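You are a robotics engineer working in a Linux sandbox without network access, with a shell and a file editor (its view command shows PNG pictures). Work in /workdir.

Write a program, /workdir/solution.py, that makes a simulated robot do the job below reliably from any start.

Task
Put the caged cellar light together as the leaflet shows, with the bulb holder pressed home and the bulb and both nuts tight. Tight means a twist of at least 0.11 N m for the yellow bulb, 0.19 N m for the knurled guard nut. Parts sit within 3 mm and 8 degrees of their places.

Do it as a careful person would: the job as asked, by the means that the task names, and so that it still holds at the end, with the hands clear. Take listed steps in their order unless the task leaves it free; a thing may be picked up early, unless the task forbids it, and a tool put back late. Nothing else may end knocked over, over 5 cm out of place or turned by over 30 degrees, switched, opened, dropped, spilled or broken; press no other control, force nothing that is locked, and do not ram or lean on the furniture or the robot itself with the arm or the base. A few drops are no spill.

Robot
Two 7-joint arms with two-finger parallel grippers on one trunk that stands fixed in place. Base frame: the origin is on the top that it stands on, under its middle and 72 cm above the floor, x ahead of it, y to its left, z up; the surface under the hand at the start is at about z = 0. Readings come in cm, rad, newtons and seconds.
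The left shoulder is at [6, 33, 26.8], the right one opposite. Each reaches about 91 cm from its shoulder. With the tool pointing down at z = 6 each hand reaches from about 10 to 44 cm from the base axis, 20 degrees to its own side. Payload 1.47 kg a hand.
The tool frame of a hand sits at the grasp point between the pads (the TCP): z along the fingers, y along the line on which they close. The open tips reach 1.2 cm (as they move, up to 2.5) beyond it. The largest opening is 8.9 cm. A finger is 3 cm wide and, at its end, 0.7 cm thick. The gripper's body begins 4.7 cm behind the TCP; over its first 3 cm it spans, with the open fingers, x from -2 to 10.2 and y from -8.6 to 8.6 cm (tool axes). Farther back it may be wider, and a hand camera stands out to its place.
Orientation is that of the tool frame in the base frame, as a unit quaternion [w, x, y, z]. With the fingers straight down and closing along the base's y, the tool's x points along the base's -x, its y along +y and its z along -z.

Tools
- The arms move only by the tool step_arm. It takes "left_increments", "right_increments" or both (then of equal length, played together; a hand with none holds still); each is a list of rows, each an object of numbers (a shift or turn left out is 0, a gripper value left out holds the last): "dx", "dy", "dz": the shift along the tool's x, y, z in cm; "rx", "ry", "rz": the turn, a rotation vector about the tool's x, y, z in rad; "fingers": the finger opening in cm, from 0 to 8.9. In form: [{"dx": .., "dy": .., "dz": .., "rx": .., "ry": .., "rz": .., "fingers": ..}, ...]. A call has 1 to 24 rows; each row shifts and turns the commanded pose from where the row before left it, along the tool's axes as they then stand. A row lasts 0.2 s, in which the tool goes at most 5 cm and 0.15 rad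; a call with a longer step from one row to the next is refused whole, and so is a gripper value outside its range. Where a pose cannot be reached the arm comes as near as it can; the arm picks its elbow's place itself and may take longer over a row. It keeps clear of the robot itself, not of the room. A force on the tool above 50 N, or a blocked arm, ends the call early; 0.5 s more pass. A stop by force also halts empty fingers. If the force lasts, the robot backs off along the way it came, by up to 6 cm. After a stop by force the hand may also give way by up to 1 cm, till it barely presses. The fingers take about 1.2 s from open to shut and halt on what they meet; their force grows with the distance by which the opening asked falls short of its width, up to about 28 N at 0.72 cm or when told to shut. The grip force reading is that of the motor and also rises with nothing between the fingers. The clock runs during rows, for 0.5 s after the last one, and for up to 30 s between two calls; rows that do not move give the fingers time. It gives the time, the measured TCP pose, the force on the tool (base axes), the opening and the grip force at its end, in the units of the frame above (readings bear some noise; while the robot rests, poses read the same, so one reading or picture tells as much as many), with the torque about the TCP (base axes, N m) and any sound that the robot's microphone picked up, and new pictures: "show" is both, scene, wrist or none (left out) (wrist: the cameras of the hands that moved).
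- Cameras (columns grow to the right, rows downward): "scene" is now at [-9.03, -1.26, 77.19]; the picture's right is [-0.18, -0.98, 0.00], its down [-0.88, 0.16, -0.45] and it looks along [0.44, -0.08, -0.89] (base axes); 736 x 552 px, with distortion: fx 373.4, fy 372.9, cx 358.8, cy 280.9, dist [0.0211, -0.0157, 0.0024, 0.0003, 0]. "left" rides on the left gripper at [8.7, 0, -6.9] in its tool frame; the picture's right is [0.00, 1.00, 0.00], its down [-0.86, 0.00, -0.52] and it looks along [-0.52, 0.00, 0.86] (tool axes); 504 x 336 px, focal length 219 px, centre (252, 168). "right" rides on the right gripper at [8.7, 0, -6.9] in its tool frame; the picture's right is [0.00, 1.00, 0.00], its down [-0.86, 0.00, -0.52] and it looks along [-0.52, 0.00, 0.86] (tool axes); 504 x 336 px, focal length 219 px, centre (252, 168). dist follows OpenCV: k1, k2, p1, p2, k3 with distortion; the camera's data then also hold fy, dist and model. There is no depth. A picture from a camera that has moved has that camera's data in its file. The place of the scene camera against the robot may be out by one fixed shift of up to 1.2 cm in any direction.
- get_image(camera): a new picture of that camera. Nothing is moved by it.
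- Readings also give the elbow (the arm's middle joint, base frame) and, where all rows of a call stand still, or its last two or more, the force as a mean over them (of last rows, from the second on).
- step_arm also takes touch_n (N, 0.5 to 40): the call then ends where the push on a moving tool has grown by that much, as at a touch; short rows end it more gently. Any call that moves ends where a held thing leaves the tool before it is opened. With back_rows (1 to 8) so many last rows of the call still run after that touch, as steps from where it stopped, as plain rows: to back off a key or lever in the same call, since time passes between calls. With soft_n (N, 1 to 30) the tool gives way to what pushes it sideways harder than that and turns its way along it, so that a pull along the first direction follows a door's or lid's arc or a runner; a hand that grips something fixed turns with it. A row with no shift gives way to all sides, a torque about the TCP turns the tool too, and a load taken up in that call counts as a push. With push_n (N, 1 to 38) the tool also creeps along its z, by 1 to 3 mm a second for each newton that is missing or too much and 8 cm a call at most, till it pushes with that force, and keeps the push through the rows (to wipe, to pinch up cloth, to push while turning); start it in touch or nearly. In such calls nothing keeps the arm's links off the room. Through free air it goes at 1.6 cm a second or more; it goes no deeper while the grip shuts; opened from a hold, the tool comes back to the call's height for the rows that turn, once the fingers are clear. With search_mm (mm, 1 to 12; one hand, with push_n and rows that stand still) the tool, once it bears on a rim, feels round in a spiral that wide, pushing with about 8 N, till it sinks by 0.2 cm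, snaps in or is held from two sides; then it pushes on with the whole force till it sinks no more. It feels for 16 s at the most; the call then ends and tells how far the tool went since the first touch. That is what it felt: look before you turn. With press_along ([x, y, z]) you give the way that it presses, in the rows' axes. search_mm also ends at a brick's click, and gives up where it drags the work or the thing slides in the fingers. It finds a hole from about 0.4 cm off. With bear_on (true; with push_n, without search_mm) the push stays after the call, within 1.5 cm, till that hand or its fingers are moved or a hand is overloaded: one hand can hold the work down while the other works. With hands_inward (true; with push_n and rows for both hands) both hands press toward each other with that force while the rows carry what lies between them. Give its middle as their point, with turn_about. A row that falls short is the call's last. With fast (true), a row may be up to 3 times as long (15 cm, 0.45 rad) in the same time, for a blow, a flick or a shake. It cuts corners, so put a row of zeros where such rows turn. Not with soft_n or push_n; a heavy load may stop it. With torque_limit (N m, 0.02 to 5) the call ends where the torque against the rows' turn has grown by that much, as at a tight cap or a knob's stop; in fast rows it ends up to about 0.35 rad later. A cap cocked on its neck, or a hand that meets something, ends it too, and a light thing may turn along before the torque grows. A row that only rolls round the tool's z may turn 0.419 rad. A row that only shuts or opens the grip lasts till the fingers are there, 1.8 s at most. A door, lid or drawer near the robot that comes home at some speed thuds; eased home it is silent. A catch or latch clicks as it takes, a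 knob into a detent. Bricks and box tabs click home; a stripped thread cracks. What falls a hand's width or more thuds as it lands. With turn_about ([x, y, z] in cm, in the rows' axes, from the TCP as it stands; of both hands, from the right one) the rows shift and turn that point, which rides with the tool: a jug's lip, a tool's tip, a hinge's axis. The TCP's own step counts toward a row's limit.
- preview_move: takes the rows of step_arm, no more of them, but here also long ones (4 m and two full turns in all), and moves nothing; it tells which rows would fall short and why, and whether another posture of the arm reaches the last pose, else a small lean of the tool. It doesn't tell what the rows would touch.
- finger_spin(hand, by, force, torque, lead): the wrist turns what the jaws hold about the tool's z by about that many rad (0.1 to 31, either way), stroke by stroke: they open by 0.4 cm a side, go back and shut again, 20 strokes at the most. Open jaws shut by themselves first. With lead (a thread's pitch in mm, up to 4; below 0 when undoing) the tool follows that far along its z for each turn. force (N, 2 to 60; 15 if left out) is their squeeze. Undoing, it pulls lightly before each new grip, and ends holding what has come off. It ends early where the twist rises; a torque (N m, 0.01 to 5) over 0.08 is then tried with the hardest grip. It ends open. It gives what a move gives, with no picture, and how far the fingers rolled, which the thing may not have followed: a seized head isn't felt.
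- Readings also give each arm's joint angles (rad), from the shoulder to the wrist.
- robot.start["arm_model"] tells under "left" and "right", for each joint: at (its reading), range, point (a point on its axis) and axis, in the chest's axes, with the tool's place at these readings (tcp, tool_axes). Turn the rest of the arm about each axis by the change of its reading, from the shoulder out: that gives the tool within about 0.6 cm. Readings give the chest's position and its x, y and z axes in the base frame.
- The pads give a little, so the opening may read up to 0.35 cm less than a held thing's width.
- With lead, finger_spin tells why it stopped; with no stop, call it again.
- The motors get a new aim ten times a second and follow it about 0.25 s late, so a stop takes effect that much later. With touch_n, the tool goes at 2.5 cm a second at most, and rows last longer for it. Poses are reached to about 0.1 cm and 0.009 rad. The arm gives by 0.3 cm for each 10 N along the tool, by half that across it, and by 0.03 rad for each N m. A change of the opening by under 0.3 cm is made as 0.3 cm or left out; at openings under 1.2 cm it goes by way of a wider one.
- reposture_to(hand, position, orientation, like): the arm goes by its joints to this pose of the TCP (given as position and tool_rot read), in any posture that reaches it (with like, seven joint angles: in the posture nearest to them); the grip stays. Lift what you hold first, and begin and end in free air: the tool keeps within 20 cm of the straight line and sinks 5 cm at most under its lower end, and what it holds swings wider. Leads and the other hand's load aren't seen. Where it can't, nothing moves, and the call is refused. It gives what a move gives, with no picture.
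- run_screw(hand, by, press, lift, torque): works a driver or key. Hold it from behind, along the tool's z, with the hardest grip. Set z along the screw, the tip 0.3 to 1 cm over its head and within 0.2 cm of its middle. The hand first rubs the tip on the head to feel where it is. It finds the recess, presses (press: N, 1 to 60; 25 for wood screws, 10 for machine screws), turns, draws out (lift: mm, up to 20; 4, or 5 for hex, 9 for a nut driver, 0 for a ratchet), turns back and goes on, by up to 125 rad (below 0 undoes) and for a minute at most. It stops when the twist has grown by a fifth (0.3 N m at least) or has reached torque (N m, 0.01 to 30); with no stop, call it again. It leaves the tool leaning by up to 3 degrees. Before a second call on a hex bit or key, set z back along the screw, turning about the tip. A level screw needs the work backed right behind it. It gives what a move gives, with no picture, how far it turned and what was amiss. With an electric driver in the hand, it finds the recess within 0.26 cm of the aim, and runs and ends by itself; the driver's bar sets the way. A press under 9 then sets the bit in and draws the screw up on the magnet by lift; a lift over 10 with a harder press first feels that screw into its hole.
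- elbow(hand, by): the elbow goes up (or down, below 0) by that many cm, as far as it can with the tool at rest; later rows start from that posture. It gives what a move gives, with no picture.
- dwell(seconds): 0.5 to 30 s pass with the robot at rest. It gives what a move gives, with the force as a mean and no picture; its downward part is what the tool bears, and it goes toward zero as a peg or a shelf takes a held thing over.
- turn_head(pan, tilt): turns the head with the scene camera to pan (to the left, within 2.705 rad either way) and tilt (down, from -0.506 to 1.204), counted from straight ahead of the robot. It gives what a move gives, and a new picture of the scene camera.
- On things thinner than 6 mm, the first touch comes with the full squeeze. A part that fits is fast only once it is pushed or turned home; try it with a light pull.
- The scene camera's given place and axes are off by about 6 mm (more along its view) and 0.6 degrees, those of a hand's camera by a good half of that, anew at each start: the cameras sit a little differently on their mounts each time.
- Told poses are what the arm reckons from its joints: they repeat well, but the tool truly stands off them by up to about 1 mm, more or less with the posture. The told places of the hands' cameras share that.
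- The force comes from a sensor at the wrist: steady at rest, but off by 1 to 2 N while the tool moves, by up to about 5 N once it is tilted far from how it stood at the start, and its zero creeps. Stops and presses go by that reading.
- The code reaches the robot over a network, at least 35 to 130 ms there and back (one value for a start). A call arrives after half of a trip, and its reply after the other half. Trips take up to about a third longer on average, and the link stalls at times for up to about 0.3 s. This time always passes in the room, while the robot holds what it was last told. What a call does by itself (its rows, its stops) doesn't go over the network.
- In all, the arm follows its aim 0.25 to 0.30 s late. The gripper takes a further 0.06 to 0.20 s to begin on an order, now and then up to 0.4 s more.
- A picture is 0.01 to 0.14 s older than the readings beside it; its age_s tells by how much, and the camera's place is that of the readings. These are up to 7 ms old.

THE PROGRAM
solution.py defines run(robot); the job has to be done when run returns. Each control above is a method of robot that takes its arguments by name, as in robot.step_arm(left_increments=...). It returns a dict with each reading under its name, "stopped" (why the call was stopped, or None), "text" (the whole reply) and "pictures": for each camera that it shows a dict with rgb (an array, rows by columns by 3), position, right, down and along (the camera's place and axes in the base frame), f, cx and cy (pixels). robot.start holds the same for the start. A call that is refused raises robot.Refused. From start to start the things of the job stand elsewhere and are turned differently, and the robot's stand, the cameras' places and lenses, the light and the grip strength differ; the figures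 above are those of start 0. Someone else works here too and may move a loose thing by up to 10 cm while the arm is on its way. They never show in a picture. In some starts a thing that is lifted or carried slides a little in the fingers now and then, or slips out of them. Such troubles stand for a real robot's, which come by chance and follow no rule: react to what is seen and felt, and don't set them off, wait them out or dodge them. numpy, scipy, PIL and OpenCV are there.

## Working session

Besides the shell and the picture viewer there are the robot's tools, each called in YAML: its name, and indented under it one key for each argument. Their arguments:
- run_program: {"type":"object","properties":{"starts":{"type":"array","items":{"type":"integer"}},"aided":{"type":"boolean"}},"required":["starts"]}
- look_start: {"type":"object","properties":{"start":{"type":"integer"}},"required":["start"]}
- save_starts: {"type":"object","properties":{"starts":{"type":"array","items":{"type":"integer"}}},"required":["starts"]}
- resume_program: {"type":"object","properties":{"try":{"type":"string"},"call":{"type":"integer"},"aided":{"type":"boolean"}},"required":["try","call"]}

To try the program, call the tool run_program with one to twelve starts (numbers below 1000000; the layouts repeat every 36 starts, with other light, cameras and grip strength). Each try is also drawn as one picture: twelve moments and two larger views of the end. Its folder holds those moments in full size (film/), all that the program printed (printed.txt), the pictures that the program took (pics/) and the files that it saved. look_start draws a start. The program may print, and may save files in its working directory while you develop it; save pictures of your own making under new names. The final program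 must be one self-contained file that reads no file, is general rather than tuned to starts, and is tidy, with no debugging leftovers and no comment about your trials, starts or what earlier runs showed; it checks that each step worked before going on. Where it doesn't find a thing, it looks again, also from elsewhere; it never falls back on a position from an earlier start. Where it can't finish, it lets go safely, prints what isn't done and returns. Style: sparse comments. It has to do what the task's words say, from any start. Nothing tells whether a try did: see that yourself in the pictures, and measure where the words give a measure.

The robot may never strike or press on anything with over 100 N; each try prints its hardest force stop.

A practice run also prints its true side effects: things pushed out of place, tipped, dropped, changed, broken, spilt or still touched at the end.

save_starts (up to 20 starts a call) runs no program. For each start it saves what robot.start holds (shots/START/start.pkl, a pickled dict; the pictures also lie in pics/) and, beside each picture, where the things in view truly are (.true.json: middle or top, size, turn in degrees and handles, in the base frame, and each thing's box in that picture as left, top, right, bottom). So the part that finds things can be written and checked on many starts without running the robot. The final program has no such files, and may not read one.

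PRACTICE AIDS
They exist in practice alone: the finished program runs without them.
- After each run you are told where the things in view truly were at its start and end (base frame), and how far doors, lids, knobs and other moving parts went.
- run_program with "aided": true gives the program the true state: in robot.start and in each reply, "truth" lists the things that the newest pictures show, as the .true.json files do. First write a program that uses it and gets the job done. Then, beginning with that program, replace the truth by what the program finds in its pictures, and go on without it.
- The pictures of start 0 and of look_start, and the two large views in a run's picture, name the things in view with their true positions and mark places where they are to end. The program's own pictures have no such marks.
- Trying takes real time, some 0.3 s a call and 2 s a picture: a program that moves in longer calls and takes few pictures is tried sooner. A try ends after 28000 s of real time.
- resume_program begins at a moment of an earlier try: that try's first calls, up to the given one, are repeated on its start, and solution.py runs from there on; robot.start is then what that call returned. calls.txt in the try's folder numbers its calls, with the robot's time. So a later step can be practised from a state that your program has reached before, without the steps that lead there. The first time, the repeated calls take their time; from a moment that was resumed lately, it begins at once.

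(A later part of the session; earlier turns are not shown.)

```bash
cd /workdir && cat src/g_grasps.py
```

```text
from f_search import *  # build: drop

LEANS = [0, *(side * lean for lean in (15, 30, 45, 54, 61, 72, 90, 120, 135, 150) for side in (1, -1))]
# Where on the pads a part is taken: how far from the finger tips, and how far off their middle.
PINCHES = [(2.2, 0), (1.5, 0), (1.1, 0), (0.8, 0), (0.55, 0),
           (1.1, 0.5), (1.1, -0.5), (0.8, 0.5), (0.8, -0.5), (0.8, 0.9), (0.8, -0.9), (0.55, 0.9), (0.55, -0.9)]
ROLLS = np.array([pose(R=turn(Z, a)) for a in range(0, 360, 15)])
HOVER = 6.0
THREAD = 0.49
NUDGE = 5.0
ASTRIDE = 5.4
# Poses, against its seat, in which the gasket may hang round the socket, the holder or the collar.
PERCHES = [pose(up * Z, turn(Z, bearing) @ turn(Y, tilt)) for tilt, up in ((13, 0.8), (22, 1.5), (33, 2.6))
           for bearing in range(0, 360, 45)]


class Hold:
    """A way to grip a shape, `width` wide, at one of the `stations` on its axis: from the sides or `endwise`."""

    def __init__(self, shape, width, stations, endwise=False):
        self.shape, self.width, self.opening, self.stations = shape, width, width + 1.6, stations
        self.R = turn(X, 90 * endwise)

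    @functools.cache
    def grasps(self, lean):
        """Tool poses in the shape's frame that lean so against its axis, and how poor a grasp each is."""
        R = self.R @ turn(Y, lean) @ DOWN
        station, depth, aside = np.array([(s, *pinch) for s in self.stations for pinch in PINCHES]).T
        tools = poses(np.outer(station, Z) - np.c_[aside, 0 * aside, finger_tip(self.width) - depth] @ R.T, R)
        poorness = (1.2 * np.maximum(1.2 - depth, 0) + 0.1 * np.abs(depth - 1.6) + 0.7 * np.abs(aside)
                    + 0.4 * (station != self.stations[0]))
        fits = hand_room(tools, self.width + 0.5, [Thing(self.shape, np.eye(4))]) > -0.02
        return tools[fits], poorness[fits]


class GasketHold(Hold):
    """The gasket gives when gripped across. It is picked by its WALL, but passes the bulb only held by its FACES."""
    THICKNESS = 0.5
    WALL = np.array([pose((0, 2.76, finger_tip(1.3)), DOWN @ turn(Z, a)) for a in (0, 180)])
    FACES = np.array([pose((2.75 + finger_tip(0.5), 0, 0.25), np.c_[Y, -Z, -X] @ turn(Z, a)) for a in (0, 180)])

    def grasps(self, lean):
        return self.WALL, np.zeros(len(self.WALL))


class Part(Thing):
    """A part of the light.

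    It is mounted by the first of its `holds`; others serve to get it out of a tight place. It lies about at one
    of the `tilts` and may be put down at one of the `rests`. It goes to its `seat` on the base, and is lined up
    at each of the heights in `gates`. One that comes in `pieces`, a round core and a key, has to be turned the
    right way too.
    """

    def __init__(self, name, holds, tilts, rests, seat, gates, pieces=None, leeway=0.25, torque=0.0):
        super().__init__(holds[0].shape)
        self.name, self.holds, self.hold, self.tilts, self.rests = name, holds, holds[0], tilts, rests
        self.seat, self.gates, self.leeway, self.torque = pose(seat), gates, leeway, torque
        self.core, self.key = pieces or (self.shape, None)
        self.size = np.linalg.norm(self.core.skin - self.core.middle, axis=1).max()
        self.seated, self.snapped, self.done, self.left_at = False, False, False, None

    def squared(self, T, across=Y):
        """Pose T turned about the part's axis, where that makes no difference, so that its y is level."""
        if self.key:
            return T
        axis = T[:3, 2]
        y = unit(np.cross(Z, axis)) if abs(axis[2]) < 0.995 else unit(across - (across @ axis) * axis)
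        return pose(T[:3, 3], np.c_[np.cross(y, axis), y, axis])


class Site:
    """A pose of a part, at which it is to be taken or left by a hand that comes straight down.

    Unless the site is `keyed`, the part may be left there turned anyhow about its axis.
    """

    def __init__(self, rig, part, T, hold=None, drop=0.0, rise=HOVER, keyed=False):
        self.arms, self.T, self.hold, self.drop, self.rise = rig.arms, T, hold or part.hold, drop, rise
        self.obstacles = [t for t in rig.things if t.T is not None and t is not part]
        self.keyed, self.tables = keyed, {}

    def room(self, tools):
        room, points = hand_room(tools, self.hold.width, self.obstacles), hand(self.hold.opening)[1][::5]
        for up in (0, *np.arange(2, self.rise + 1, 3)):
            free = room > 0
            if free.any():
                more = (spare_room(carried(tools[free], points) + up * Z, 0, self.obstacles) if up
                        else hand_room(tools[free], self.hold.opening, self.obstacles))
                room[free] = np.minimum(room[free], more)
        itself = [Thing(self.hold.shape, shifted(self.T, self.drop * Z))]
        for up in 1, 2, 3.5:
            askew = (room > 0) & (np.abs(tools[:, 2, 1]) > 0.05)
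            if askew.any():
                room[askew] = np.minimum(room[askew], hand_room(pose(up * Z) @ tools[askew], self.hold.opening, itself))
        return room

    def efforts(self, arm, tools):
        return arm.efforts(np.array([self.path(tool) for tool in tools]), [*self.obstacles, *arm.other.body(PARKED)])

    def table(self, lean):
        """Tool poses by grasp and roll, the gaps that they leave under the part, and their rough cost by arm."""
        if lean not in self.tables:
            tools = shifted(self.T, self.drop * Z) @ ROLLS @ self.hold.grasps(lean)[0][:, None]
            tilt = np.degrees(np.arccos(np.clip(-tools[..., 2, 2], -1, 1)))
            room = np.zeros(tilt.shape)
            if (tilt < 95).any():
                room[tilt < 95] = self.room(tools[tilt < 95])
            lower = np.clip(room - 0.1, 0, self.drop)
            tools[..., 2, 3] -= lower
            gaps = self.drop - lower
            cost = np.where(room > 0, 2 * np.maximum(0.4 - room + lower, 0) + gaps, np.inf)
            effort = np.zeros((len(self.arms), 1, len(ROLLS)))
            rolls = np.flatnonzero(np.isfinite(cost).any(0))
            if len(rolls):
                effort[:, 0, rolls] = [self.efforts(arm, tools[cost[:, rolls].argmin(0), rolls]) for arm in self.arms]
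            self.tables[lean] = tools, gaps, cost + 0.7 * (tilt / 45) ** 2 + effort
        return self.tables[lean]

    def path(self, tool):
        return [shifted(tool, self.rise * Z), tool]


class Plan:
    """The best way for one arm to carry a part from one site to another."""

    def __init__(self, here, there, limit=np.inf):
        self.cost, self.here, self.there, self.axis, self.away = np.inf, here, there, Z, there.rise * Z
        for lean in LEANS:
            poorness = here.hold.grasps(lean)[1] + 0.6 * bool(lean) + 0.008 * abs(lean)
            least = poorness.min(initial=np.inf) + 0.7 * (lean / 45) ** 2 * (there.T[2, 2] > 0.9) + 0.3
            if least < min(self.cost, limit) and np.isfinite(here.table(lean)[2]).any():
                self.consider(lean, poorness, limit)

    def consider(self, lean, poorness, limit):
        """Takes the cheapest way with this lean that the arm can follow, if it is better than those so far."""
        here, there, half = self.here, self.there, len(ROLLS) // 2
        (picks, _, taking), (places, gaps, leaving) = here.table(lean), there.table(lean)
        while True:
            onward = np.minimum(leaving, np.roll(leaving, half, 2)) if there.keyed else leaving.min(2, keepdims=True)
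            total = taking + onward + poorness[:, None]
            if total.min() >= min(self.cost, limit):
                return
            a, grasp, roll = np.unravel_index(total.argmin(), total.shape)
            last = min((roll % half, roll % half + half) if there.keyed else range(2 * half),
                       key=leaving[a, grasp].__getitem__)
            if np.isinf(here.efforts(here.arms[a], [picks[grasp, roll]])):
                taking[a, grasp, roll] = np.inf
            elif np.isinf(there.efforts(here.arms[a], [places[grasp, last]])):
                leaving[a, grasp, last] = np.inf
            else:
                self.cost, self.arm, self.gap = total.min(), here.arms[a], gaps[grasp, last]
                self.pick, self.place = here.path(picks[grasp, roll]), there.path(places[grasp, last])


def backed(tool, by):
    return tool @ pose(-by * Z)


class Handover:
    """The best way for one arm to pick the gasket and pass it to the other, which lowers it from the side."""

    def __init__(self, rig, part):
        self.cost, self.here = np.inf, Site(rig, part, shifted(part.squared(part.T), 0.15 * Z))
        seat, obstacles = (rig.base.T @ part.seat)[:3, 3], self.here.obstacles
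        for tilt, rim in itertools.product((8, 11, 14, 18), (2.0, 2.4, 2.9)):
            poorness, gap = 0.35 * (tilt - 8) + 2 * (rim - 2), rim - 2.6 * np.sin(np.radians(tilt))
            if poorness + 2 > self.cost:
                continue
            rings = [pose(seat + gap * Z, turn(Z, bearing) @ turn(Y, -tilt)) for bearing in range(0, 360, 8)]
            tools = (np.array(rings)[:, None] @ GasketHold.FACES).reshape(-1, 4, 4)
            paths = np.array([[backed(shifted(tool, 17 * Z), 3), *(shifted(tool, up * Z) for up in (17, 10, 4, 0)),
                               backed(tool, 2.5), shifted(backed(tool, 2.5), 10 * Z)] for tool in tools])
            room = np.min([hand_room(paths[:, k], 1.3, obstacles) for k in range(paths.shape[1])], 0)
            free = np.flatnonzero(room > -0.05)
            for arm in rig.arms if len(free) else ():
                q, cost = arm.postures(paths[free], obstacles, 8)
                q, cost = q[np.arange(len(q)), cost.argmin(1)], cost.min(1)
                cost += [0.012 * angle(-tool[:3, 2], (arm.linkage.shoulder - seat) * (1, 1, 0)) for tool in tools[free]]
                for k in np.argsort(cost):
                    if poorness + cost[k] + 1 < self.cost:
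                        ring = rings[free[k] // 2]
                        self.consider(arm, q[k], paths[free[k]], shifted(ring, 17 * Z), gap, poorness + cost[k])
        if np.isinf(self.cost):
            raise Cramped('the hands find no way to bring the gasket to its seat')

    def consider(self, arm, q, path, ring, gap, cost):
        picks, _, taking = self.here.table(0)
        taking = taking[self.here.arms.index(arm.other)]
        offers = ring @ ROLLS[3:10] @ GasketHold.WALL[:, None]
        paths = np.array([[backed(tool, 4), tool] for tool in offers.reshape(-1, 4, 4)])
        obstacles = [*self.here.obstacles, *arm.body(q), *arm.body(arm.linkage.solve(path[1], q)[0][0])]
        postures, costs = arm.other.postures(paths, obstacles)
        efforts = costs.min(1) + np.where(hand_room(paths[:, 1], 3, obstacles) > 0.5, 0, np.inf)
        total = cost + 0.5 * (efforts.reshape(2, -1) + taking.min(1, keepdims=True) + 0.2 * np.abs(np.arange(-3, 4)))
        if total.min() < self.cost:
            best, grasp = total.argmin(), total.min(1).argmin()
            self.cost, self.giver, self.arm, self.gap, self.ring = total.min(), arm.other, arm, gap, ring
            self.pick, self.offer = self.here.path(picks[grasp, taking[grasp].argmin()]), paths[best]
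            self.place, self.axis, self.away = path, ring[:3, 2], path[5, :3, 3] - path[4, :3, 3]
            self.postures = {arm: q, arm.other: postures[best, costs[best].argmin()]}


def free_spots(rig, part):
    """Level places with the most room around them, the best first."""
    places = apply(rig.board.T, level(lattice((0, 0), (20, 28), 1.5).reshape(-1, 2), 0.0))
    radius = part.size + 1.5
    heights = ground(rig.board, places[:, None] + np.r_[circle(radius, 0)[0], circle(radius / 2, 0)[0]])
    places[:, 2] = heights.max(1)
    others = [t for t in rig.things if t.T is not None and t not in (part, rig.board, rig.table)]
    others += [arm.linkage.column for arm in rig.arms]
    room = np.min([t.distance(places + up * Z, 20) for t in others for up in (0.8, 6)], 0)
    room[(np.ptp(heights, axis=1) > 0.1) | (room < radius)] = -np.inf
    return [places[j] for (_, j), in peaks(room[None], places, 3, 9)]


def plan_carry(rig, part):
    """How to take the part to its seat, or else to a place from which that can be done."""
    seat = Site(rig, part, rig.base.T @ part.seat, rise=part.gates[0] - part.seat[2, 3] + 2, keyed=bool(part.key))
    heres = [Site(rig, part, part.squared(part.T), hold) for hold in part.holds]
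    best = Plan(heres[0], seat)
    worth = best.cost
    rests = ((spot, turn(Z, yaw) @ turn(Y, tilt)) for spot in free_spots(rig, part) for tilt in part.rests
             for yaw in ((90, 270, 0, 180, 45, 225, 135, 315) if tilt else (0,)))
    for k, (spot, R) in enumerate(rests):
        if worth < 6.3 + 0.7 * k:
            break
        T = pose(spot - (part.shape.skin @ R[2]).min() * Z - R @ part.shape.middle * (1, 1, 0), R)
        onward = Plan(Site(rig, part, T), seat, 8).cost
        for rank, here in enumerate(heres if onward < 8 else []):
            rest = onward / 2 + 2 + rank
            plan = Plan(here, Site(rig, part, T, here.hold, 1.2 * (part.shape is NUT)), 2 * (worth - rest))
            if plan.cost / 2 + rest < worth:
                best, worth = plan, plan.cost / 2 + rest
    if np.isinf(worth):
        raise Cramped(f'no hand can take the {part.name} as it lies')
    return best, best.there is seat


def best_path(rig, part, paths, costs, width):
    """Of paths for an empty hand that is to touch nothing but the part, the cheapest, and the arm for it."""
    obstacles, free = [t for t in rig.things if t.T is not None and t is not part], np.argsort(costs)
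    for k in reversed(range(paths.shape[1])):
        free = free[hand_room(paths[free, k], width, obstacles) > 0]
    free = free[:150]
    totals = np.array([costs[free] + arm.efforts(paths[free], [*obstacles, *arm.other.body(PARKED)])
                       for arm in rig.arms if len(free)])
    if np.isinf(totals).all():
        raise Trouble(f'no hand gets at the {part.name}')
    a, k = np.unravel_index(totals.argmin(), totals.shape)
    return rig.arms[a], paths[free[k]]


def plan_press(rig, part):
    """A path on which the open fingers come straight down round the seated part."""
    tools = rig.base.T @ part.seat @ ROLLS @ part.hold.grasps(0)[0][0]
    paths = np.array([[shifted(tool, up * Z) for up in (HOVER, 3, 0.1)] for tool in tools])
    return best_path(rig, part, paths, np.zeros(len(paths)), part.hold.opening)


def plan_tamp(rig, part):
    """A path on which the open fingers come down on either side of the holder, with their corners on the gasket."""
    tools, costs = [], []
    for lean in 45, 54, 61, 72, -45, -54, -61:
        R = turn(Y, lean) @ DOWN
        corner = min((R @ (x, 0, finger_tip(ASTRIDE)) for x in (1.5, -1.5)), key=lambda point: point[2])
        tools += list(rig.base.T @ part.seat @ ROLLS @ pose(0.4 * Z - corner, R))
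        costs += [0.02 * abs(lean)] * len(ROLLS)
    paths = np.array([[shifted(tool, up * Z) for up in (12, 9, 6, 3, 0)] for tool in tools])
    return best_path(rig, part, paths, np.array(costs), ASTRIDE)


def plan_nudge(rig, part):
    """A path on which the shut fingers come down beside a part and push it to where there is more room."""
    skin, paths, costs = apply(part.T, part.core.skin), [], []
    middle, half = (skin.min(0) + skin.max(0)) / 2, np.ptp(skin[:, 2]) / 2
    others = [t for t in rig.known if t not in (part, rig.table, rig.board)]
    attitudes = [(turn(Z, bearing) @ turn(Y, tilt) @ DOWN @ turn(Z, roll), 0.04 * tilt) for tilt in (0, 35)
                 for bearing in range(0, 360 if tilt else 1, 45) for roll in range(0, 360, 90)]
    for way in circle(1, 0, count=16)[0]:
        moved = skin + np.linspace(1, NUDGE, 5)[:, None, None] * way
        room = [t.distance(moved, 5).min(1) for t in others]
        edge = abs(local(rig.board.T, middle + NUDGE * way)[1]) - 27
        if (ground(rig.board, moved) - moved[..., 2]).max() > 0.4 or any(
                r.min() < -0.3 for r, t in zip(room, others) if t not in rig.loose):
            continue
        cost = max(edge, 0) - min(np.min(room, 0)[-1], 4) - 2 * min(np.min(room), 0)
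        back = ((middle - skin) @ way).max()
        for (R, tilted), level_with, gap in itertools.product(attitudes, (-0.6, -0.2, 0.3), (1.3, 2.2)):
            R = turn(Z, heading(way)) @ R
            tool = pose(middle - (back + gap) * way + level_with * min(half, 2) * Z - finger_tip(0) * R[:, 2], R)
            paths.append([*(shifted(tool, up * Z) for up in (HOVER, 3, 0)),
                          *(shifted(tool, s * (NUDGE + gap - 1) * way) for s in (0.3, 0.6, 1))])
            costs.append(cost + tilted + level_with)
    paths, costs = np.reshape(paths, (-1, 6, 4, 4)), np.array(costs)
    beside = np.min([hand_room(paths[:, k], 0, [part]) for k in range(3)], 0) > 0.1
    return best_path(rig, part, paths[beside], costs[beside], 0)


def swivelled(tool, point, degrees):
    R = turn(Z, degrees)
    return pose(point + R @ (tool[:3, 3] - point), R @ tool[:3, :3])


def plan_strokes(rig, part):
    """An arm that can screw the seated part down, and its path: from above to the part, and through one stroke."""
    site, options = Site(rig, part, shifted(rig.base.T @ part.seat, -0.3 * Z)), []
    for lean in (0, 15, -15, 30, -30):
        tools, _, cost = site.table(lean)
        worst = cost = cost + part.hold.grasps(lean)[1][:, None] + 0.03 * abs(lean)
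        for span in range(1, 9):
            worst = np.maximum(worst, np.roll(cost, span, 2))
            for a, grasp, roll in zip(*np.nonzero(np.isfinite(worst))):
                options.append((worst[a, grasp, roll] + 10 / span, rig.arms[a], tools[grasp, roll], 15 * span))
    for _, arm, tool, span in sorted(options, key=lambda option: option[0])[:60]:
        path = [*site.path(tool), *(swivelled(tool, part.T[:3, 3], -span * k / 3) for k in (1, 2, 3))]
        if arm.postures_for(path, arm.obstacles(True)):
            return arm, path, span
    raise Trouble(f'no hand can turn the {part.name}')


def light_parts():
    nut_holds = [Hold(NUT, 2.4, [1.05, 0.5]), Hold(NUT, 1.5, [0.75], endwise=True)]
    return [Part('bulb holder', [Hold(HOLDER, 3.6, [2.2]), Hold(HOLDER, 4.3, [0.4])], (0, 27, 99, 180), (99,),
                 (0, 0, 5.5), [7.2], HOLDER_PIECES, leeway=0.9),
            Part('collar', [Hold(COLLAR, 4.7, [1.2])], (0, 15, 30, 90), (0,), (0, 0, 6.3), [9.0]),
            Part('bulb', [Hold(BULB, 4.2, [6.2]), Hold(BULB, 2.56, [1.5])], (82, 70, 96), (82,), (0, 0, 6.85), [9.0],
                 torque=0.11),
            Part('gasket', [GasketHold(GASKET, 1.28, [0.25])], (0, 15, 32), (), (0, 0, 4.22), [15.6, 9.2]),
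            Part('globe', [Hold(GLOBE, 6.0, [7.0, 5.0])], (0, 11, 93), (93.7,), (0, 0, 4.7), [15.4, 9.0]),
            Part('guard', [Hold(GUARD, 2.2, [12.4])], (0, 8, 15, 95), (0,), (0, 0, 5.3), [16.6, 7.1], GUARD_PIECES),
            *(Part(f'{side} nut', nut_holds, (0, 27, 55, 90, 180), (0, 90), (0, y, 6.2), [7.1], torque=0.19)
              for side, y in (('left', STUD), ('right', -STUD)))]
```

```bash
cd /workdir && cat src/h_rig.py
```

```text
from g_grasps import *  # build: drop

ACROSS = np.array([90, -90])
# Target against the board, distance, elevation and bearing of the views that take in the whole work.
SURVEY = {'left': [((4, 18, 1.4), 33, 65, 150), ((-12, 12, 1.4), 33, 65, 30), ((0, 0, 6.8), 25, 50, 150),
                   ((0, 0, 6.8), 25, 60, 60)],
          'right': [((5, -20, 3.4), 33, 65, 210), ((-10, -20, 1.4), 33, 65, -20), ((0, 0, 6.8), 25, 50, 215),
                    ((0, 0, 6.8), 25, 60, -50)]}


def around(point, radius=3.0):
    return point + radius * np.array([0 * X, X, -X, Y, -Y])


class Rig:
    """The robot, and what it has seen of the things before it."""

    def __init__(self, robot):
        self.robot, self.state = robot, robot.start
        self.table, self.mast, self.canopy = (Thing(shape, np.eye(4)) for shape in (TABLE, MAST, UNEXPLORED))
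        self.board, self.base, self.leaflet, self.room = map(Thing, (BOARD, BASE, LEAFLET, SURROUNDINGS))
        self.parts = light_parts()
        self.things = [self.table, self.mast, self.board, self.base, self.leaflet, self.room, *self.parts]
        self.arms = [Arm(self, 'left'), Arm(self, 'right')]
        self.failures, self.chance = 0, np.random.default_rng(0)

    def whims(self, count):
        """Chance additions to costs, so that a step that keeps failing is tried in other ways."""
        return 0.8 * max(self.failures - 1, 0) * self.chance.random(count)

    @property
    def known(self):
        return [t for t in self.things if t.T is not None] + [arm.linkage.column for arm in self.arms]

    @property
    def loose(self):
        return [part for part in self.parts if not part.seated and all(arm.held is not part for arm in self.arms)]

    def track_base(self, views):
        """Follows the base, which has some play between its pegs, and what is on it."""
        things, found = [self.base, *(part for part in self.parts if part.seated)], []
        starts = [thing.T for thing in things]
        for reaches in (3, 2, 2), (8, 6, 4, 2):
            for thing, T in zip(things, starts):
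                thing.T = T
            fit([Unknown(things, (0.3, 0.3, 0.005, 0.001, 0.001, 0.04), self.base.T)], views, self.known, reaches)
            found.append((agreement(self.base, views, self.known), [thing.T for thing in things]))
        for thing, T in zip(things, max(found, key=lambda pair: pair[0])[1]):
            thing.T = T

    def look(self, points, distance, elevation, bearing=None, arms=None, low=False):
        """A list with one picture of the points, or an empty one where no hand gets a view."""
        for arm in arms or sorted(self.arms, key=lambda arm: norm(arm.linkage.shoulder - points[0])):
            arm.other.park()
            with contextlib.suppress(Trouble):
                arm.travel(arm.viewpoints(points, distance, elevation, bearing, [] if low else [self.canopy]))
                return [arm.picture()]
        return []

    def look_twice(self, target, radius, distance, elevation):
        views = self.look(around(target, radius), distance, elevation)
        bearing = heading(views[0].eye - target) if views else 180
        return views + self.look(around(target, radius), distance, elevation, bearing + ACROSS)

    def find_board(self):
        views = [arm.view(self.robot.start) for arm in self.arms]
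        for y in (-14, 12, -40, None):
            found = []
            for T in standing_guesses(BOARD, (-6, 0, 6), lattice((30, -10), (16, 44), 1.0), 1.2, views, self.known, 3):
                board, base = Thing(BOARD, T), Thing(BASE, T)
                fit([Unknown([board, base], (2, 2, 0.01, 0.001, 0.001, 0.1), T)], views, self.known,
                    (14, 12, 10, 8, 6, 5, 4, 3, 2, 2), True)
                found.append((min(likeness(board, views, [base]), agreement(base, views, [board])), board.T))
                for arm in self.arms:
                    arm.mount.offset = np.zeros(6)
            score, T = max(found, key=lambda pair: pair[0])
            if score > 0.33:
                self.board.T = self.base.T = self.room.T = T
                self.canopy = Thing(Shape(hull=[LOOSE_ROOM, LEAFLET_ROOM]), T)
                return
            if y is not None:
                views = [view for arm, aside in zip(self.arms, (10, -10))
                         for view in self.look(around(np.array([28, y + aside, 2.0])), 40, 70, 180, [arm])]
        raise Trouble('the board with the base is not to be seen')

    def survey(self, turned=0):
        views = []
        for arm in self.arms:
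            for target, distance, elevation, bearing in SURVEY[arm.side]:
                views += self.look(around(apply(self.board.T, target)), distance, elevation, bearing + turned, [arm])
        return views

    def explore(self):
        """Finds the board, learns how the cameras sit, and then finds the leaflet and the parts."""
        self.find_board()
        views = self.survey()
        fit([Unknown([t], (1, 1, 0.01, 0.001, 0.001, 0.03), t.T) for t in (self.board, self.base)], views, self.known,
            (14, 12, 10, 8, 6, 5, 4, 3, 2, 2), True)
        table = apply(self.board.T, level(np.r_[lattice((14, 0), (3, 32), 1), lattice((-15, 0), (4, 32), 1)], 0.05))
        table = table.reshape(-1, 3)
        for arm in self.arms:
            hues = [view.sample(view.hues, view.project(table)[None])[0][view.shows(table, self.known)]
                    for view in views if view.mount is arm.mount]
            arm.mount.grey = tuple(np.median(np.concatenate(hues), 0).tolist())
        self.find_leaflet(views)
        self.find_parts(views)

    def find_leaflet(self, views):
        xy, found = lattice(self.board.T[:2, 3] + (28, 0), (9, 15), 0.8), []
        for T in standing_guesses(LEAFLET, range(-15, 16, 3), xy, 0.8, views, self.known, 4):
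            found.append(Thing(LEAFLET, T))
            fit([Unknown(found[-1:], (2, 2, 0.05, 0.005, 0.005, 0.1), T)], views, self.known, (7, 5, 4, 3, 2, 2))
        best = max(found, key=lambda thing: agreement(thing, views, self.known))
        if agreement(best, views, self.known) > 0.35:
            self.leaflet.T, self.canopy = best.T, Thing(Shape(hull=[LOOSE_ROOM]), self.board.T)
        else:
            self.things.append(Thing(Shape(hull=[LEAFLET_ROOM]), self.board.T))

    def find_parts(self, views, reach=(26, 37)):
        for part in sorted(self.loose, key=lambda part: part.shape is NUT):
            if part.T is None:
                T, score = search(part, self.board.T[:3, 3], reach, self.board, views, self.known)
                part.T = T if score > 0.8 * SURE else None

    def notice_changes(self, views):
        """Looks for the loose parts that the pictures should show where they were, but don't."""
        for part in self.loose:
            if part.T is not None:
                skin, others = apply(part.T, part.core.skin), [t for t in self.known if t is not part]
                seen = [view for view in views
                        if norm(view.eye - part.middle) < 22 + 3 * part.size and view.shows(skin, others).mean() > 0.6]
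                if seen and not self.stays(part, seen, 0.8):
                    T, score = search(part, part.middle, 12, self.board, views, self.known)
                    part.T = T if score > SURE else None

    def stays(self, part, views, within):
        """Whether the pictures show the part so near to where it is thought to be."""
        thing, others = Thing(part.shape, part.T), [t for t in self.known if t is not part]
        fit([Unknown([thing], (0.4, 0.4, 0.2, 0.05, 0.05, 0.05))], views, others, (5, 3, 2))
        aside = max(norm(np.cross(thing.middle - part.middle, unit(part.middle - view.eye))) for view in views)
        return aside < within and likeness(thing, views, others) > 0.55 * SURE

    def locate(self, part):
        """Finds out just how the part lies, and gives the pictures that show it."""
        views = []
        if part.T is None and part.left_at is not None:
            views = self.look_twice(level(part.left_at[:2], 2.0), 6, 28, 62)
            T, score = search(part, part.left_at, 13, self.board, views, self.known)
            part.T = T if score > SURE else None
        for attempt in range(5):
            if part.T is None or attempt < 2 and any(p.T is None for p in self.loose):
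                self.find_parts(self.survey(50 * attempt) + views, (26 + 2 * attempt, 37 + 2 * attempt))
            if part.T is None:
                continue
            target = part.middle
            points = around(target + 0.3 * Z, 0.6 * part.size)
            views = self.look(points, 25, 62)
            self.notice_changes(views)
            if part.T is None or norm(part.middle - target) > 3 or attempt < 1 and any(p.T is None for p in self.loose):
                continue
            bearing = heading(views[0].eye - target) if views else 180
            for aside in (70, -70):
                views += self.look(points, 15 + 1.5 * part.size, 42, bearing + aside, low=True)
            part.T, score = search(part, part.middle, 2, self.board, views, self.known)
            if score > SURE:
                settle(part, self.board, views, self.known)
                part.left_at = None
                return views
            part.T = None
        raise Trouble(f'the {part.name} is not to be found')
```

```bash
cd /workdir && cat src/i_job.py
```

```text
from h_rig import *  # build: drop

ATTEMPTS = 12


class Job(Rig):
    def height(self, part):
        """How far the part is above its seat."""
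        return part.T[2, 3] - (self.base.T @ part.seat)[2, 3]

    def reach(self, arm, path, width=None):
        """Brings the hand to the start of a path, in a posture from which it can follow it."""
        arm.other.park()
        if width:
            arm.open_aloft(width)
        arm.travel(arm.postures_for(path, arm.obstacles()))

    def pick(self, arm, plan, part, views):
        """Lowers the open hand round the part, after a last look at it, and lifts it."""
        hold = plan.here.hold
        self.reach(arm, plan.pick, hold.opening)
        view, planned = arm.picture(), plan.here.T
        if not self.stays(part, [view], 0.3):
            raise Trouble(f'the {part.name} is no longer where it was')
        settle(part, self.board, [*views, view], self.known)
        R = rotvec(turn_between(planned, part.T) * Z * bool(part.key)) @ planned[:3, :3]
        grip = inverse(plan.pick[1]) @ planned
        tool = pose(part.middle - R @ part.shape.middle, R) @ inverse(grip)
        if arm.move(shifted(tool, 1.2 * Z), 0.6, touch_n=6) or arm.move(tool, 0.3, touch_n=5):
            arm.unload()
        # Glass that lies on its side cannot be made out from so near.
        check = self.failures < 2 and not (part.shape.clear and part.axis[2] < 0.5)
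        if norm(arm.pose[:3, 3] - tool[:3, 3]) > 0.3 or check and not self.stays(part, [arm.picture()], 0.5):
            arm.move(plan.pick[0], 0.6)
            raise Trouble(f'the hand did not come round the {part.name}')
        if not -0.5 < arm.fingers(0) - hold.width < 0.25:
            arm.fingers(hold.opening)
            arm.move(plan.pick[0], 0.6, touch_n=8)
            raise Trouble(f'the fingers did not close on the {part.name}')
        arm.hold(part, grip)
        if arm.lift(2, 0.5, touch_n=12) or arm.lift(HOVER - 2):
            raise Trouble(f'the {part.name} did not come up')

    def sight(self, arm, watcher=None):
        """Measures how the part sits in the hand, and where the base is."""
        part, views = arm.held, [a.picture() for a in (arm, watcher) if a]
        pinch = inverse(part.T) @ pose(apply(part.T, part.hold.stations[0] * Z), arm.pose[:3, :3])
        shift = 0.06 if part.shape is NUT else 0.15
        guesses = [(part.T, (shift, 0.05, shift, 0.005, 0.008, 0.005), 1.15),
                   *((T, (0.3, 0.08, 0.3, 0.02, 0.08, 0.02), 1) for T in slide_guesses(part, part.T @ pinch, views))]
        found = []
        for part.T, slack, favour in guesses:
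            fit([Unknown([part], slack, part.T @ pinch)], views, self.known)
            found.append((favour * likeness(part, views, self.known), part.T))
        score, part.T = max(found, key=lambda pair: pair[0])
        if score < 0.7 * SURE:
            raise Trouble(f'the {part.name} is not seen in the hand')
        arm.grip = inverse(arm.pose) @ part.T
        if watcher:
            self.track_base(views)

    def aim(self, arm, height, axis):
        """The tool pose that holds the part along the axis at this height above its seat."""
        part, seat = arm.held, self.base.T @ arm.held.seat
        R = swing(part.axis, axis) @ part.T[:3, :3]
        if part.key:
            R = turn(Z, wrapped(heading(seat[:, 0]) - heading(R[:, 0]), 180)) @ R
        return pose(seat[:3, 3] + height * Z, R) @ inverse(arm.grip)

    def line_up(self, arm, watcher, height, axis):
        """Brings the part to this height over its seat, and corrects its place until the pictures agree."""
        goal = self.aim(arm, height, axis)
        for _ in range(4):
            if arm.move(goal, 0.6, touch_n=6):
                return
            self.sight(arm, watcher)
            last, goal = goal @ arm.grip, self.aim(arm, height, axis)
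            wanted = goal @ arm.grip
            aside, askew = norm(wanted[:2, 3] - last[:2, 3]), norm(turn_between(wanted, last))
            if aside < 0.08 and askew < 0.08 / arm.held.size + 0.006:
                break
        arm.move(goal, 0.6, touch_n=6)

    def pass_on(self, giver, plan, path, width):
        """Holds the gasket out, where the other hand comes in along the path and takes it over."""
        part, taker, ring = giver.held, giver.other, plan.ring
        taker.open_aloft(width + 1.5)
        if not taker.go([plan.postures[taker]]):
            giver.step_aside()
            taker.travel([plan.postures[taker]])
            giver.travel([plan.postures[giver]])
        giver.move(self.aim(giver, ring[2, 3] - part.seat[2, 3], ring[:3, 2]), 0.6, touch_n=8)
        self.sight(giver, taker)
        shift = pose(part.T[:3, 3], swing(ring[:3, 2], part.axis) @ ring[:3, :3]) @ inverse(ring)
        stopped = taker.move(shift @ path[0]) or taker.move(shift @ path[1], 0.3, touch_n=5)
        if stopped or abs(taker.fingers(0) - width) > 0.35:
            taker.fingers(width + 1.5)
            taker.move(path[0], 0.6)
            raise Trouble(f'the {taker.side} hand did not get hold of the {part.name}')
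        self.release(giver, -4 * giver.pose[:3, 2], giver.span + 1.4)
        taker.hold(part, inverse(path[1]) @ ring)

    def post_watcher(self, arm, plan):
        """Brings the free hand to where its camera sees the part go to its seat."""
        part, watcher = arm.held, arm.other
        seat = (self.base.T @ part.seat)[:3, 3]
        points = np.concatenate([around(seat + (z - part.seat[2, 3]) * Z + 0.5 * Z, part.core.high[0] + 0.3)[1:]
                                 for z in part.gates])
        lowest = arm.linkage.solve(min(plan.place, key=lambda tool: tool[2, 3]), arm.joints)[0][0]
        in_use = [self.canopy, *arm.body(lowest), *arm.body((lowest + arm.joints) / 2)]
        bearings = heading((arm.pose @ CAMERA)[:3, 3] - seat) + ACROSS
        with contextlib.suppress(Trouble):
            watcher.travel(watcher.viewpoints(points, 23, 32, bearings, in_use))
            return watcher

    def sink(self, arm, height, touch):
        """Lowers the part to this height above its seat, or until it touches."""
        part = arm.held
        rest = self.height(part) - height
        if rest < 0.8 or not arm.lift(0.6 - rest, 0.3, touch_n=touch):
            arm.lift(height - self.height(part), 0.12, touch_n=touch)
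        return self.height(part)

    def press_in(self, arm, part):
        for force in 30, 38:
            if not part.snapped:
                arm.press(force)
                part.snapped = 'snap' in self.state['text']

    def insert(self, arm, gap):
        """Takes the part from its last gate to its seat; tells whether it got there."""
        part = arm.held
        if gap:
            return self.sink(arm, gap, 3) < gap + part.leeway
        if self.sink(arm, -0.15, 6) > (0.1 if part.shape is NUT else part.leeway):
            arm.press(7, search_mm=3)
            arm.unload()
            self.sink(arm, -0.15, 6)
        there = self.height(part) <= part.leeway
        if there and part.shape is HOLDER:
            self.press_in(arm, part)
            there = self.height(part) < 0.3
        arm.unload()
        return there

    def release(self, arm, away, opening):
        arm.held.left_at, arm.held = arm.held.middle, None
        arm.fingers(min(arm.span + 0.75, opening))
        if opening > arm.span + 1:
            arm.fingers(opening)
        clear = shifted(arm.aimed, away)
        arm.move(shifted(arm.aimed, 1.5 * unit(away)), 0.4, touch_n=8)
        arm.move(clear, 1.0)

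    def set_down(self, arm, path):
        self.reach(arm, path)
        arm.move(path[1], 0.3, touch_n=5)
        arm.unload()
        self.release(arm, HOVER * Z, arm.span + 1.6)

    def lower(self, arm, watcher, plan):
        part = arm.held
        self.sight(arm, watcher)
        for gate in part.gates:
            self.line_up(arm, watcher, gate - part.seat[2, 3], plan.axis)
        for _ in range(3):
            if self.insert(arm, plan.gap):
                return
            arm.lift(max(part.gates[-1] - part.seat[2, 3] - self.height(part), 0.6), 0.4)
            self.sight(arm, watcher)
            self.line_up(arm, watcher, self.height(part), plan.axis)
        raise Trouble(f'the {part.name} does not go to its seat')

    def seat(self, plan, part):
        arm, watcher = plan.arm, self.post_watcher(plan.arm, plan)
        try:
            self.lower(arm, watcher, plan)
        except Trouble:
            arm.lift(plan.place[0][2, 3] - arm.pose[2, 3], 0.6)
            raise
        else:
            self.release(arm, plan.away, 1.3 if plan.gap else part.hold.opening)
            if plan.gap:
                arm.lift(10)
            self.inspect(part, [a.picture() for a in (arm, watcher) if a])
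        finally:
            arm.other.park()
        if not part.seated:
            raise Trouble(f'the {part.name} is not on its seat')

    def accept(self, part):
        """Notes the part as seated if it lies so. One with a thread may stand loosely in it or be screwed in."""
        threaded = bool(part.torque)
        seat = shifted(self.base.T @ part.seat, np.clip(self.height(part), -THREAD * threaded, 0) * Z)
        off = part.middle - apply(seat, part.shape.middle)
        if (norm(off[:2]) < 0.6 and -0.6 < off[2] < 0.3 + 0.15 * threaded and angle(part.axis, Z) < 9 + 6 * threaded
                and not (part.key and abs(wrapped(heading(part.T[:, 0]) - heading(seat[:, 0]), 180)) > 8)):
            part.T, part.seated = seat, True
        return part.seated

    def inspect(self, part, views=None, sunk=0.0):
        """Finds out whether the part is on its seat; `sunk` is how far it is thought to be screwed in."""
        part.seated, part.T = False, shifted(self.base.T @ part.seat, -sunk * Z)
        views = views or self.look_twice(part.middle, part.size, 17 + 1.5 * part.size, 35)
        self.track_base(views)
        seat, found = shifted(self.base.T @ part.seat, -sunk * Z), []
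        for part.T in [seat, *(seat @ perch for perch in PERCHES if part.shape is GASKET)]:
            fit([Unknown([part], (0.5, 0.5, 0.5, 0.1, 0.1, 0.05))], views, self.known)
            found.append((likeness(part, views, self.known), part.T))
        score, T = max(found, key=lambda pair: pair[0])
        part.T = T if score > 0.8 * SURE else None
        return part.T is not None and self.accept(part)

    def press_home(self, part):
        """Grips a holder that has not been heard to snap in from straight above, and presses it once more."""
        arm, path = plan_press(self, part)
        self.reach(arm, path, part.hold.opening)
        if not arm.move(path[-1], 0.3, touch_n=6) and abs(arm.fingers(0) - part.hold.width) < 0.4:
            self.press_in(arm, part)
            arm.unload()
        arm.fingers(part.hold.opening)
        arm.move(path[0], 0.6)
        if not (self.inspect(part) and (part.snapped or self.failures > 2)):
            raise Trouble(f'the {part.name} does not snap in')

    def stroke(self, arm, part, tool, span):
        """Turns the part by one stroke, in small steps once it resists, and lets go; gives the twist that it bore."""
        centre, idle, count = part.T[:3, 3], arm.twist(part.T[:3, 3]), span // 8 + 1
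        if abs(arm.fingers(0) - part.hold.width) > 0.4:
            raise Trouble(f'the fingers did not close on the {part.name}')
        path = [shifted(swivelled(tool, centre, -span * s), -0.11 * s * Z) for s in np.arange(1, count + 1) / count]
        angles, twists = [0, 0], [0, 0]
        if arm.follow(path, torque_limit=0.5 * part.torque):
            while angles[-1] < span and twists[-1] < 1.7 * part.torque:
                stopped = arm.follow([swivelled(arm.aimed, centre, -16 * part.torque)])
                angles.append(np.degrees(norm(turn_between(tool, arm.aimed))))
                twists.append(arm.twist(centre) - idle)
                if stopped or len(angles) > span:
                    break
        arm.fingers(part.hold.width + 0.8)
        twists = twists - (arm.twist(centre) - idle) * np.array(angles) / max(angles[-1], 1)
        return (twists[1:] + twists[:-1]).max() / 2

    def screw(self, arm, part, tool, span):
        """Turns the part until it bears well over its torque, or just over it in two strokes, as when the pads slip."""
        before = 0.0
        for _ in range(2800 // span):
            twist = self.stroke(arm, part, tool, span)
            if twist > 1.4 * part.torque or min(twist, before) > 1.1 * part.torque:
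                return True
            gone, before = np.degrees(norm(turn_between(tool, arm.aimed))), twist
            arm.follow([swivelled(tool, part.T[:3, 3], -a) for a in np.linspace(gone, 0, int(gone / 8) + 2)[1:]])

    def tighten(self, part):
        arm, path, span = plan_strokes(self, part)
        self.reach(arm, path, part.hold.opening)
        tight = False
        with contextlib.suppress(Trouble):
            tight = not arm.move(path[1], 0.4, touch_n=6) and self.screw(arm, part, path[1], span)
        arm.fingers(part.hold.opening)
        arm.lift(HOVER, 0.6)
        part.left_at = part.middle
        if not (self.inspect(part, sunk=THREAD) and tight and self.height(part) < -0.3 * THREAD):
            raise Trouble(f'the {part.name} does not get tight')

    def put_back(self, arm, path):
        """Puts down what the hand may hold: where the path ends, or else right below."""
        if arm.held:
            with contextlib.suppress(Trouble):
                self.set_down(arm, path)
        if arm.held:
            arm.lift(-arm.pose[2, 3], 0.5, touch_n=5)
            arm.unload()
            self.release(arm, HOVER * Z, arm.span + 1.6)

    def mount(self, part, views):
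        plan, final = plan_carry(self, part)
        try:
            self.pick(plan.arm, plan, part, views)
            if final:
                self.reach(plan.arm, plan.place)
                self.seat(plan, part)
            else:
                self.set_down(plan.arm, plan.place)
        finally:
            self.put_back(plan.arm, plan.pick)

    def mount_gasket(self, part, views):
        plan = Handover(self, part)
        try:
            self.pick(plan.giver, plan, part, views)
            plan.giver.travel([plan.postures[plan.giver]])
            self.sight(plan.giver)
            self.pass_on(plan.giver, plan, plan.place, GasketHold.THICKNESS)
            self.seat(plan, part)
        finally:
            if plan.arm.held:
                with contextlib.suppress(Trouble):
                    self.pass_on(plan.arm, plan, plan.offer, part.hold.width)
            self.put_back(plan.arm, plan.place[:2])
            self.put_back(plan.giver, plan.pick)

    def tamp(self, part):
        """Presses down a gasket that hangs aslant. Where that fails, it is left to the rim of the globe."""
        for force in 10, 16:
            with contextlib.suppress(Trouble):
                arm, path = plan_tamp(self, part)
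                self.reach(arm, path, ASTRIDE)
                arm.move(path[-1], 0.3, touch_n=force)
                arm.move(path[0], 0.6)
                if self.inspect(part):
                    return
            self.failures += 1
        part.T, part.seated = self.base.T @ part.seat, True

    def nudge(self, part):
        arm, path = plan_nudge(self, part)
        self.reach(arm, path, 0.1)
        if not arm.move(path[2], 0.4, touch_n=6):
            arm.move(path[-1], 0.3, touch_n=10)
        gone = (arm.pose - path[2])[:3, 3] * (1, 1, 0)
        part.T, part.left_at = None, part.middle + gone
        arm.move(shifted(arm.aimed, -0.1 * gone))
        arm.lift(path[0][2, 3] - arm.pose[2, 3], 0.6)

    def found_seated(self, part):
        """Whether a part that has left the hand over its seat turns out to be on it."""
        if part.left_at is not None and norm(part.left_at[:2] - (self.base.T @ part.seat)[:2, 3]) < 3:
            if not self.inspect(part) and part.shape is GASKET and part.T is not None:
                self.tamp(part)
        return part.seated

    def complete(self, part):
        """Mounts the part and, if it is to be tight, tightens it; a step that fails is begun again."""
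        part.done, self.failures, reason = False, 0, f'the {part.name} cannot be turned the right way up'
        for arm in self.arms:
            arm.caution, arm.shunned = 0.0, []
        for _ in range(ATTEMPTS):
            try:
                if not (part.seated or self.found_seated(part)):
                    views = self.locate(part)
                    if not self.accept(part):
                        (self.mount_gasket if part.shape is GASKET else self.mount)(part, views)
                if part.seated:
                    if part.torque:
                        self.tighten(part)
                    elif part.shape is HOLDER and not part.snapped:
                        self.press_home(part)
                    part.done = True
                    return
            except Trouble as trouble:
                self.failures, reason = self.failures + 1, str(trouble)
                if isinstance(trouble, Cramped):
                    with contextlib.suppress(Trouble):
                        self.nudge(part)
        raise Trouble(reason)


def run(robot):
    job = Job(robot)
    try:
        job.explore()
        # The second nut may take load off the first, which is therefore tightened once more.
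        for part in [*job.parts, job.parts[-2]]:
            job.complete(part)
    except Trouble as trouble:
        print(f'Stopped because {trouble}. Not done:', ', '.join(part.name for part in job.parts if not part.done))
    for arm in job.arms:
        arm.park()
```

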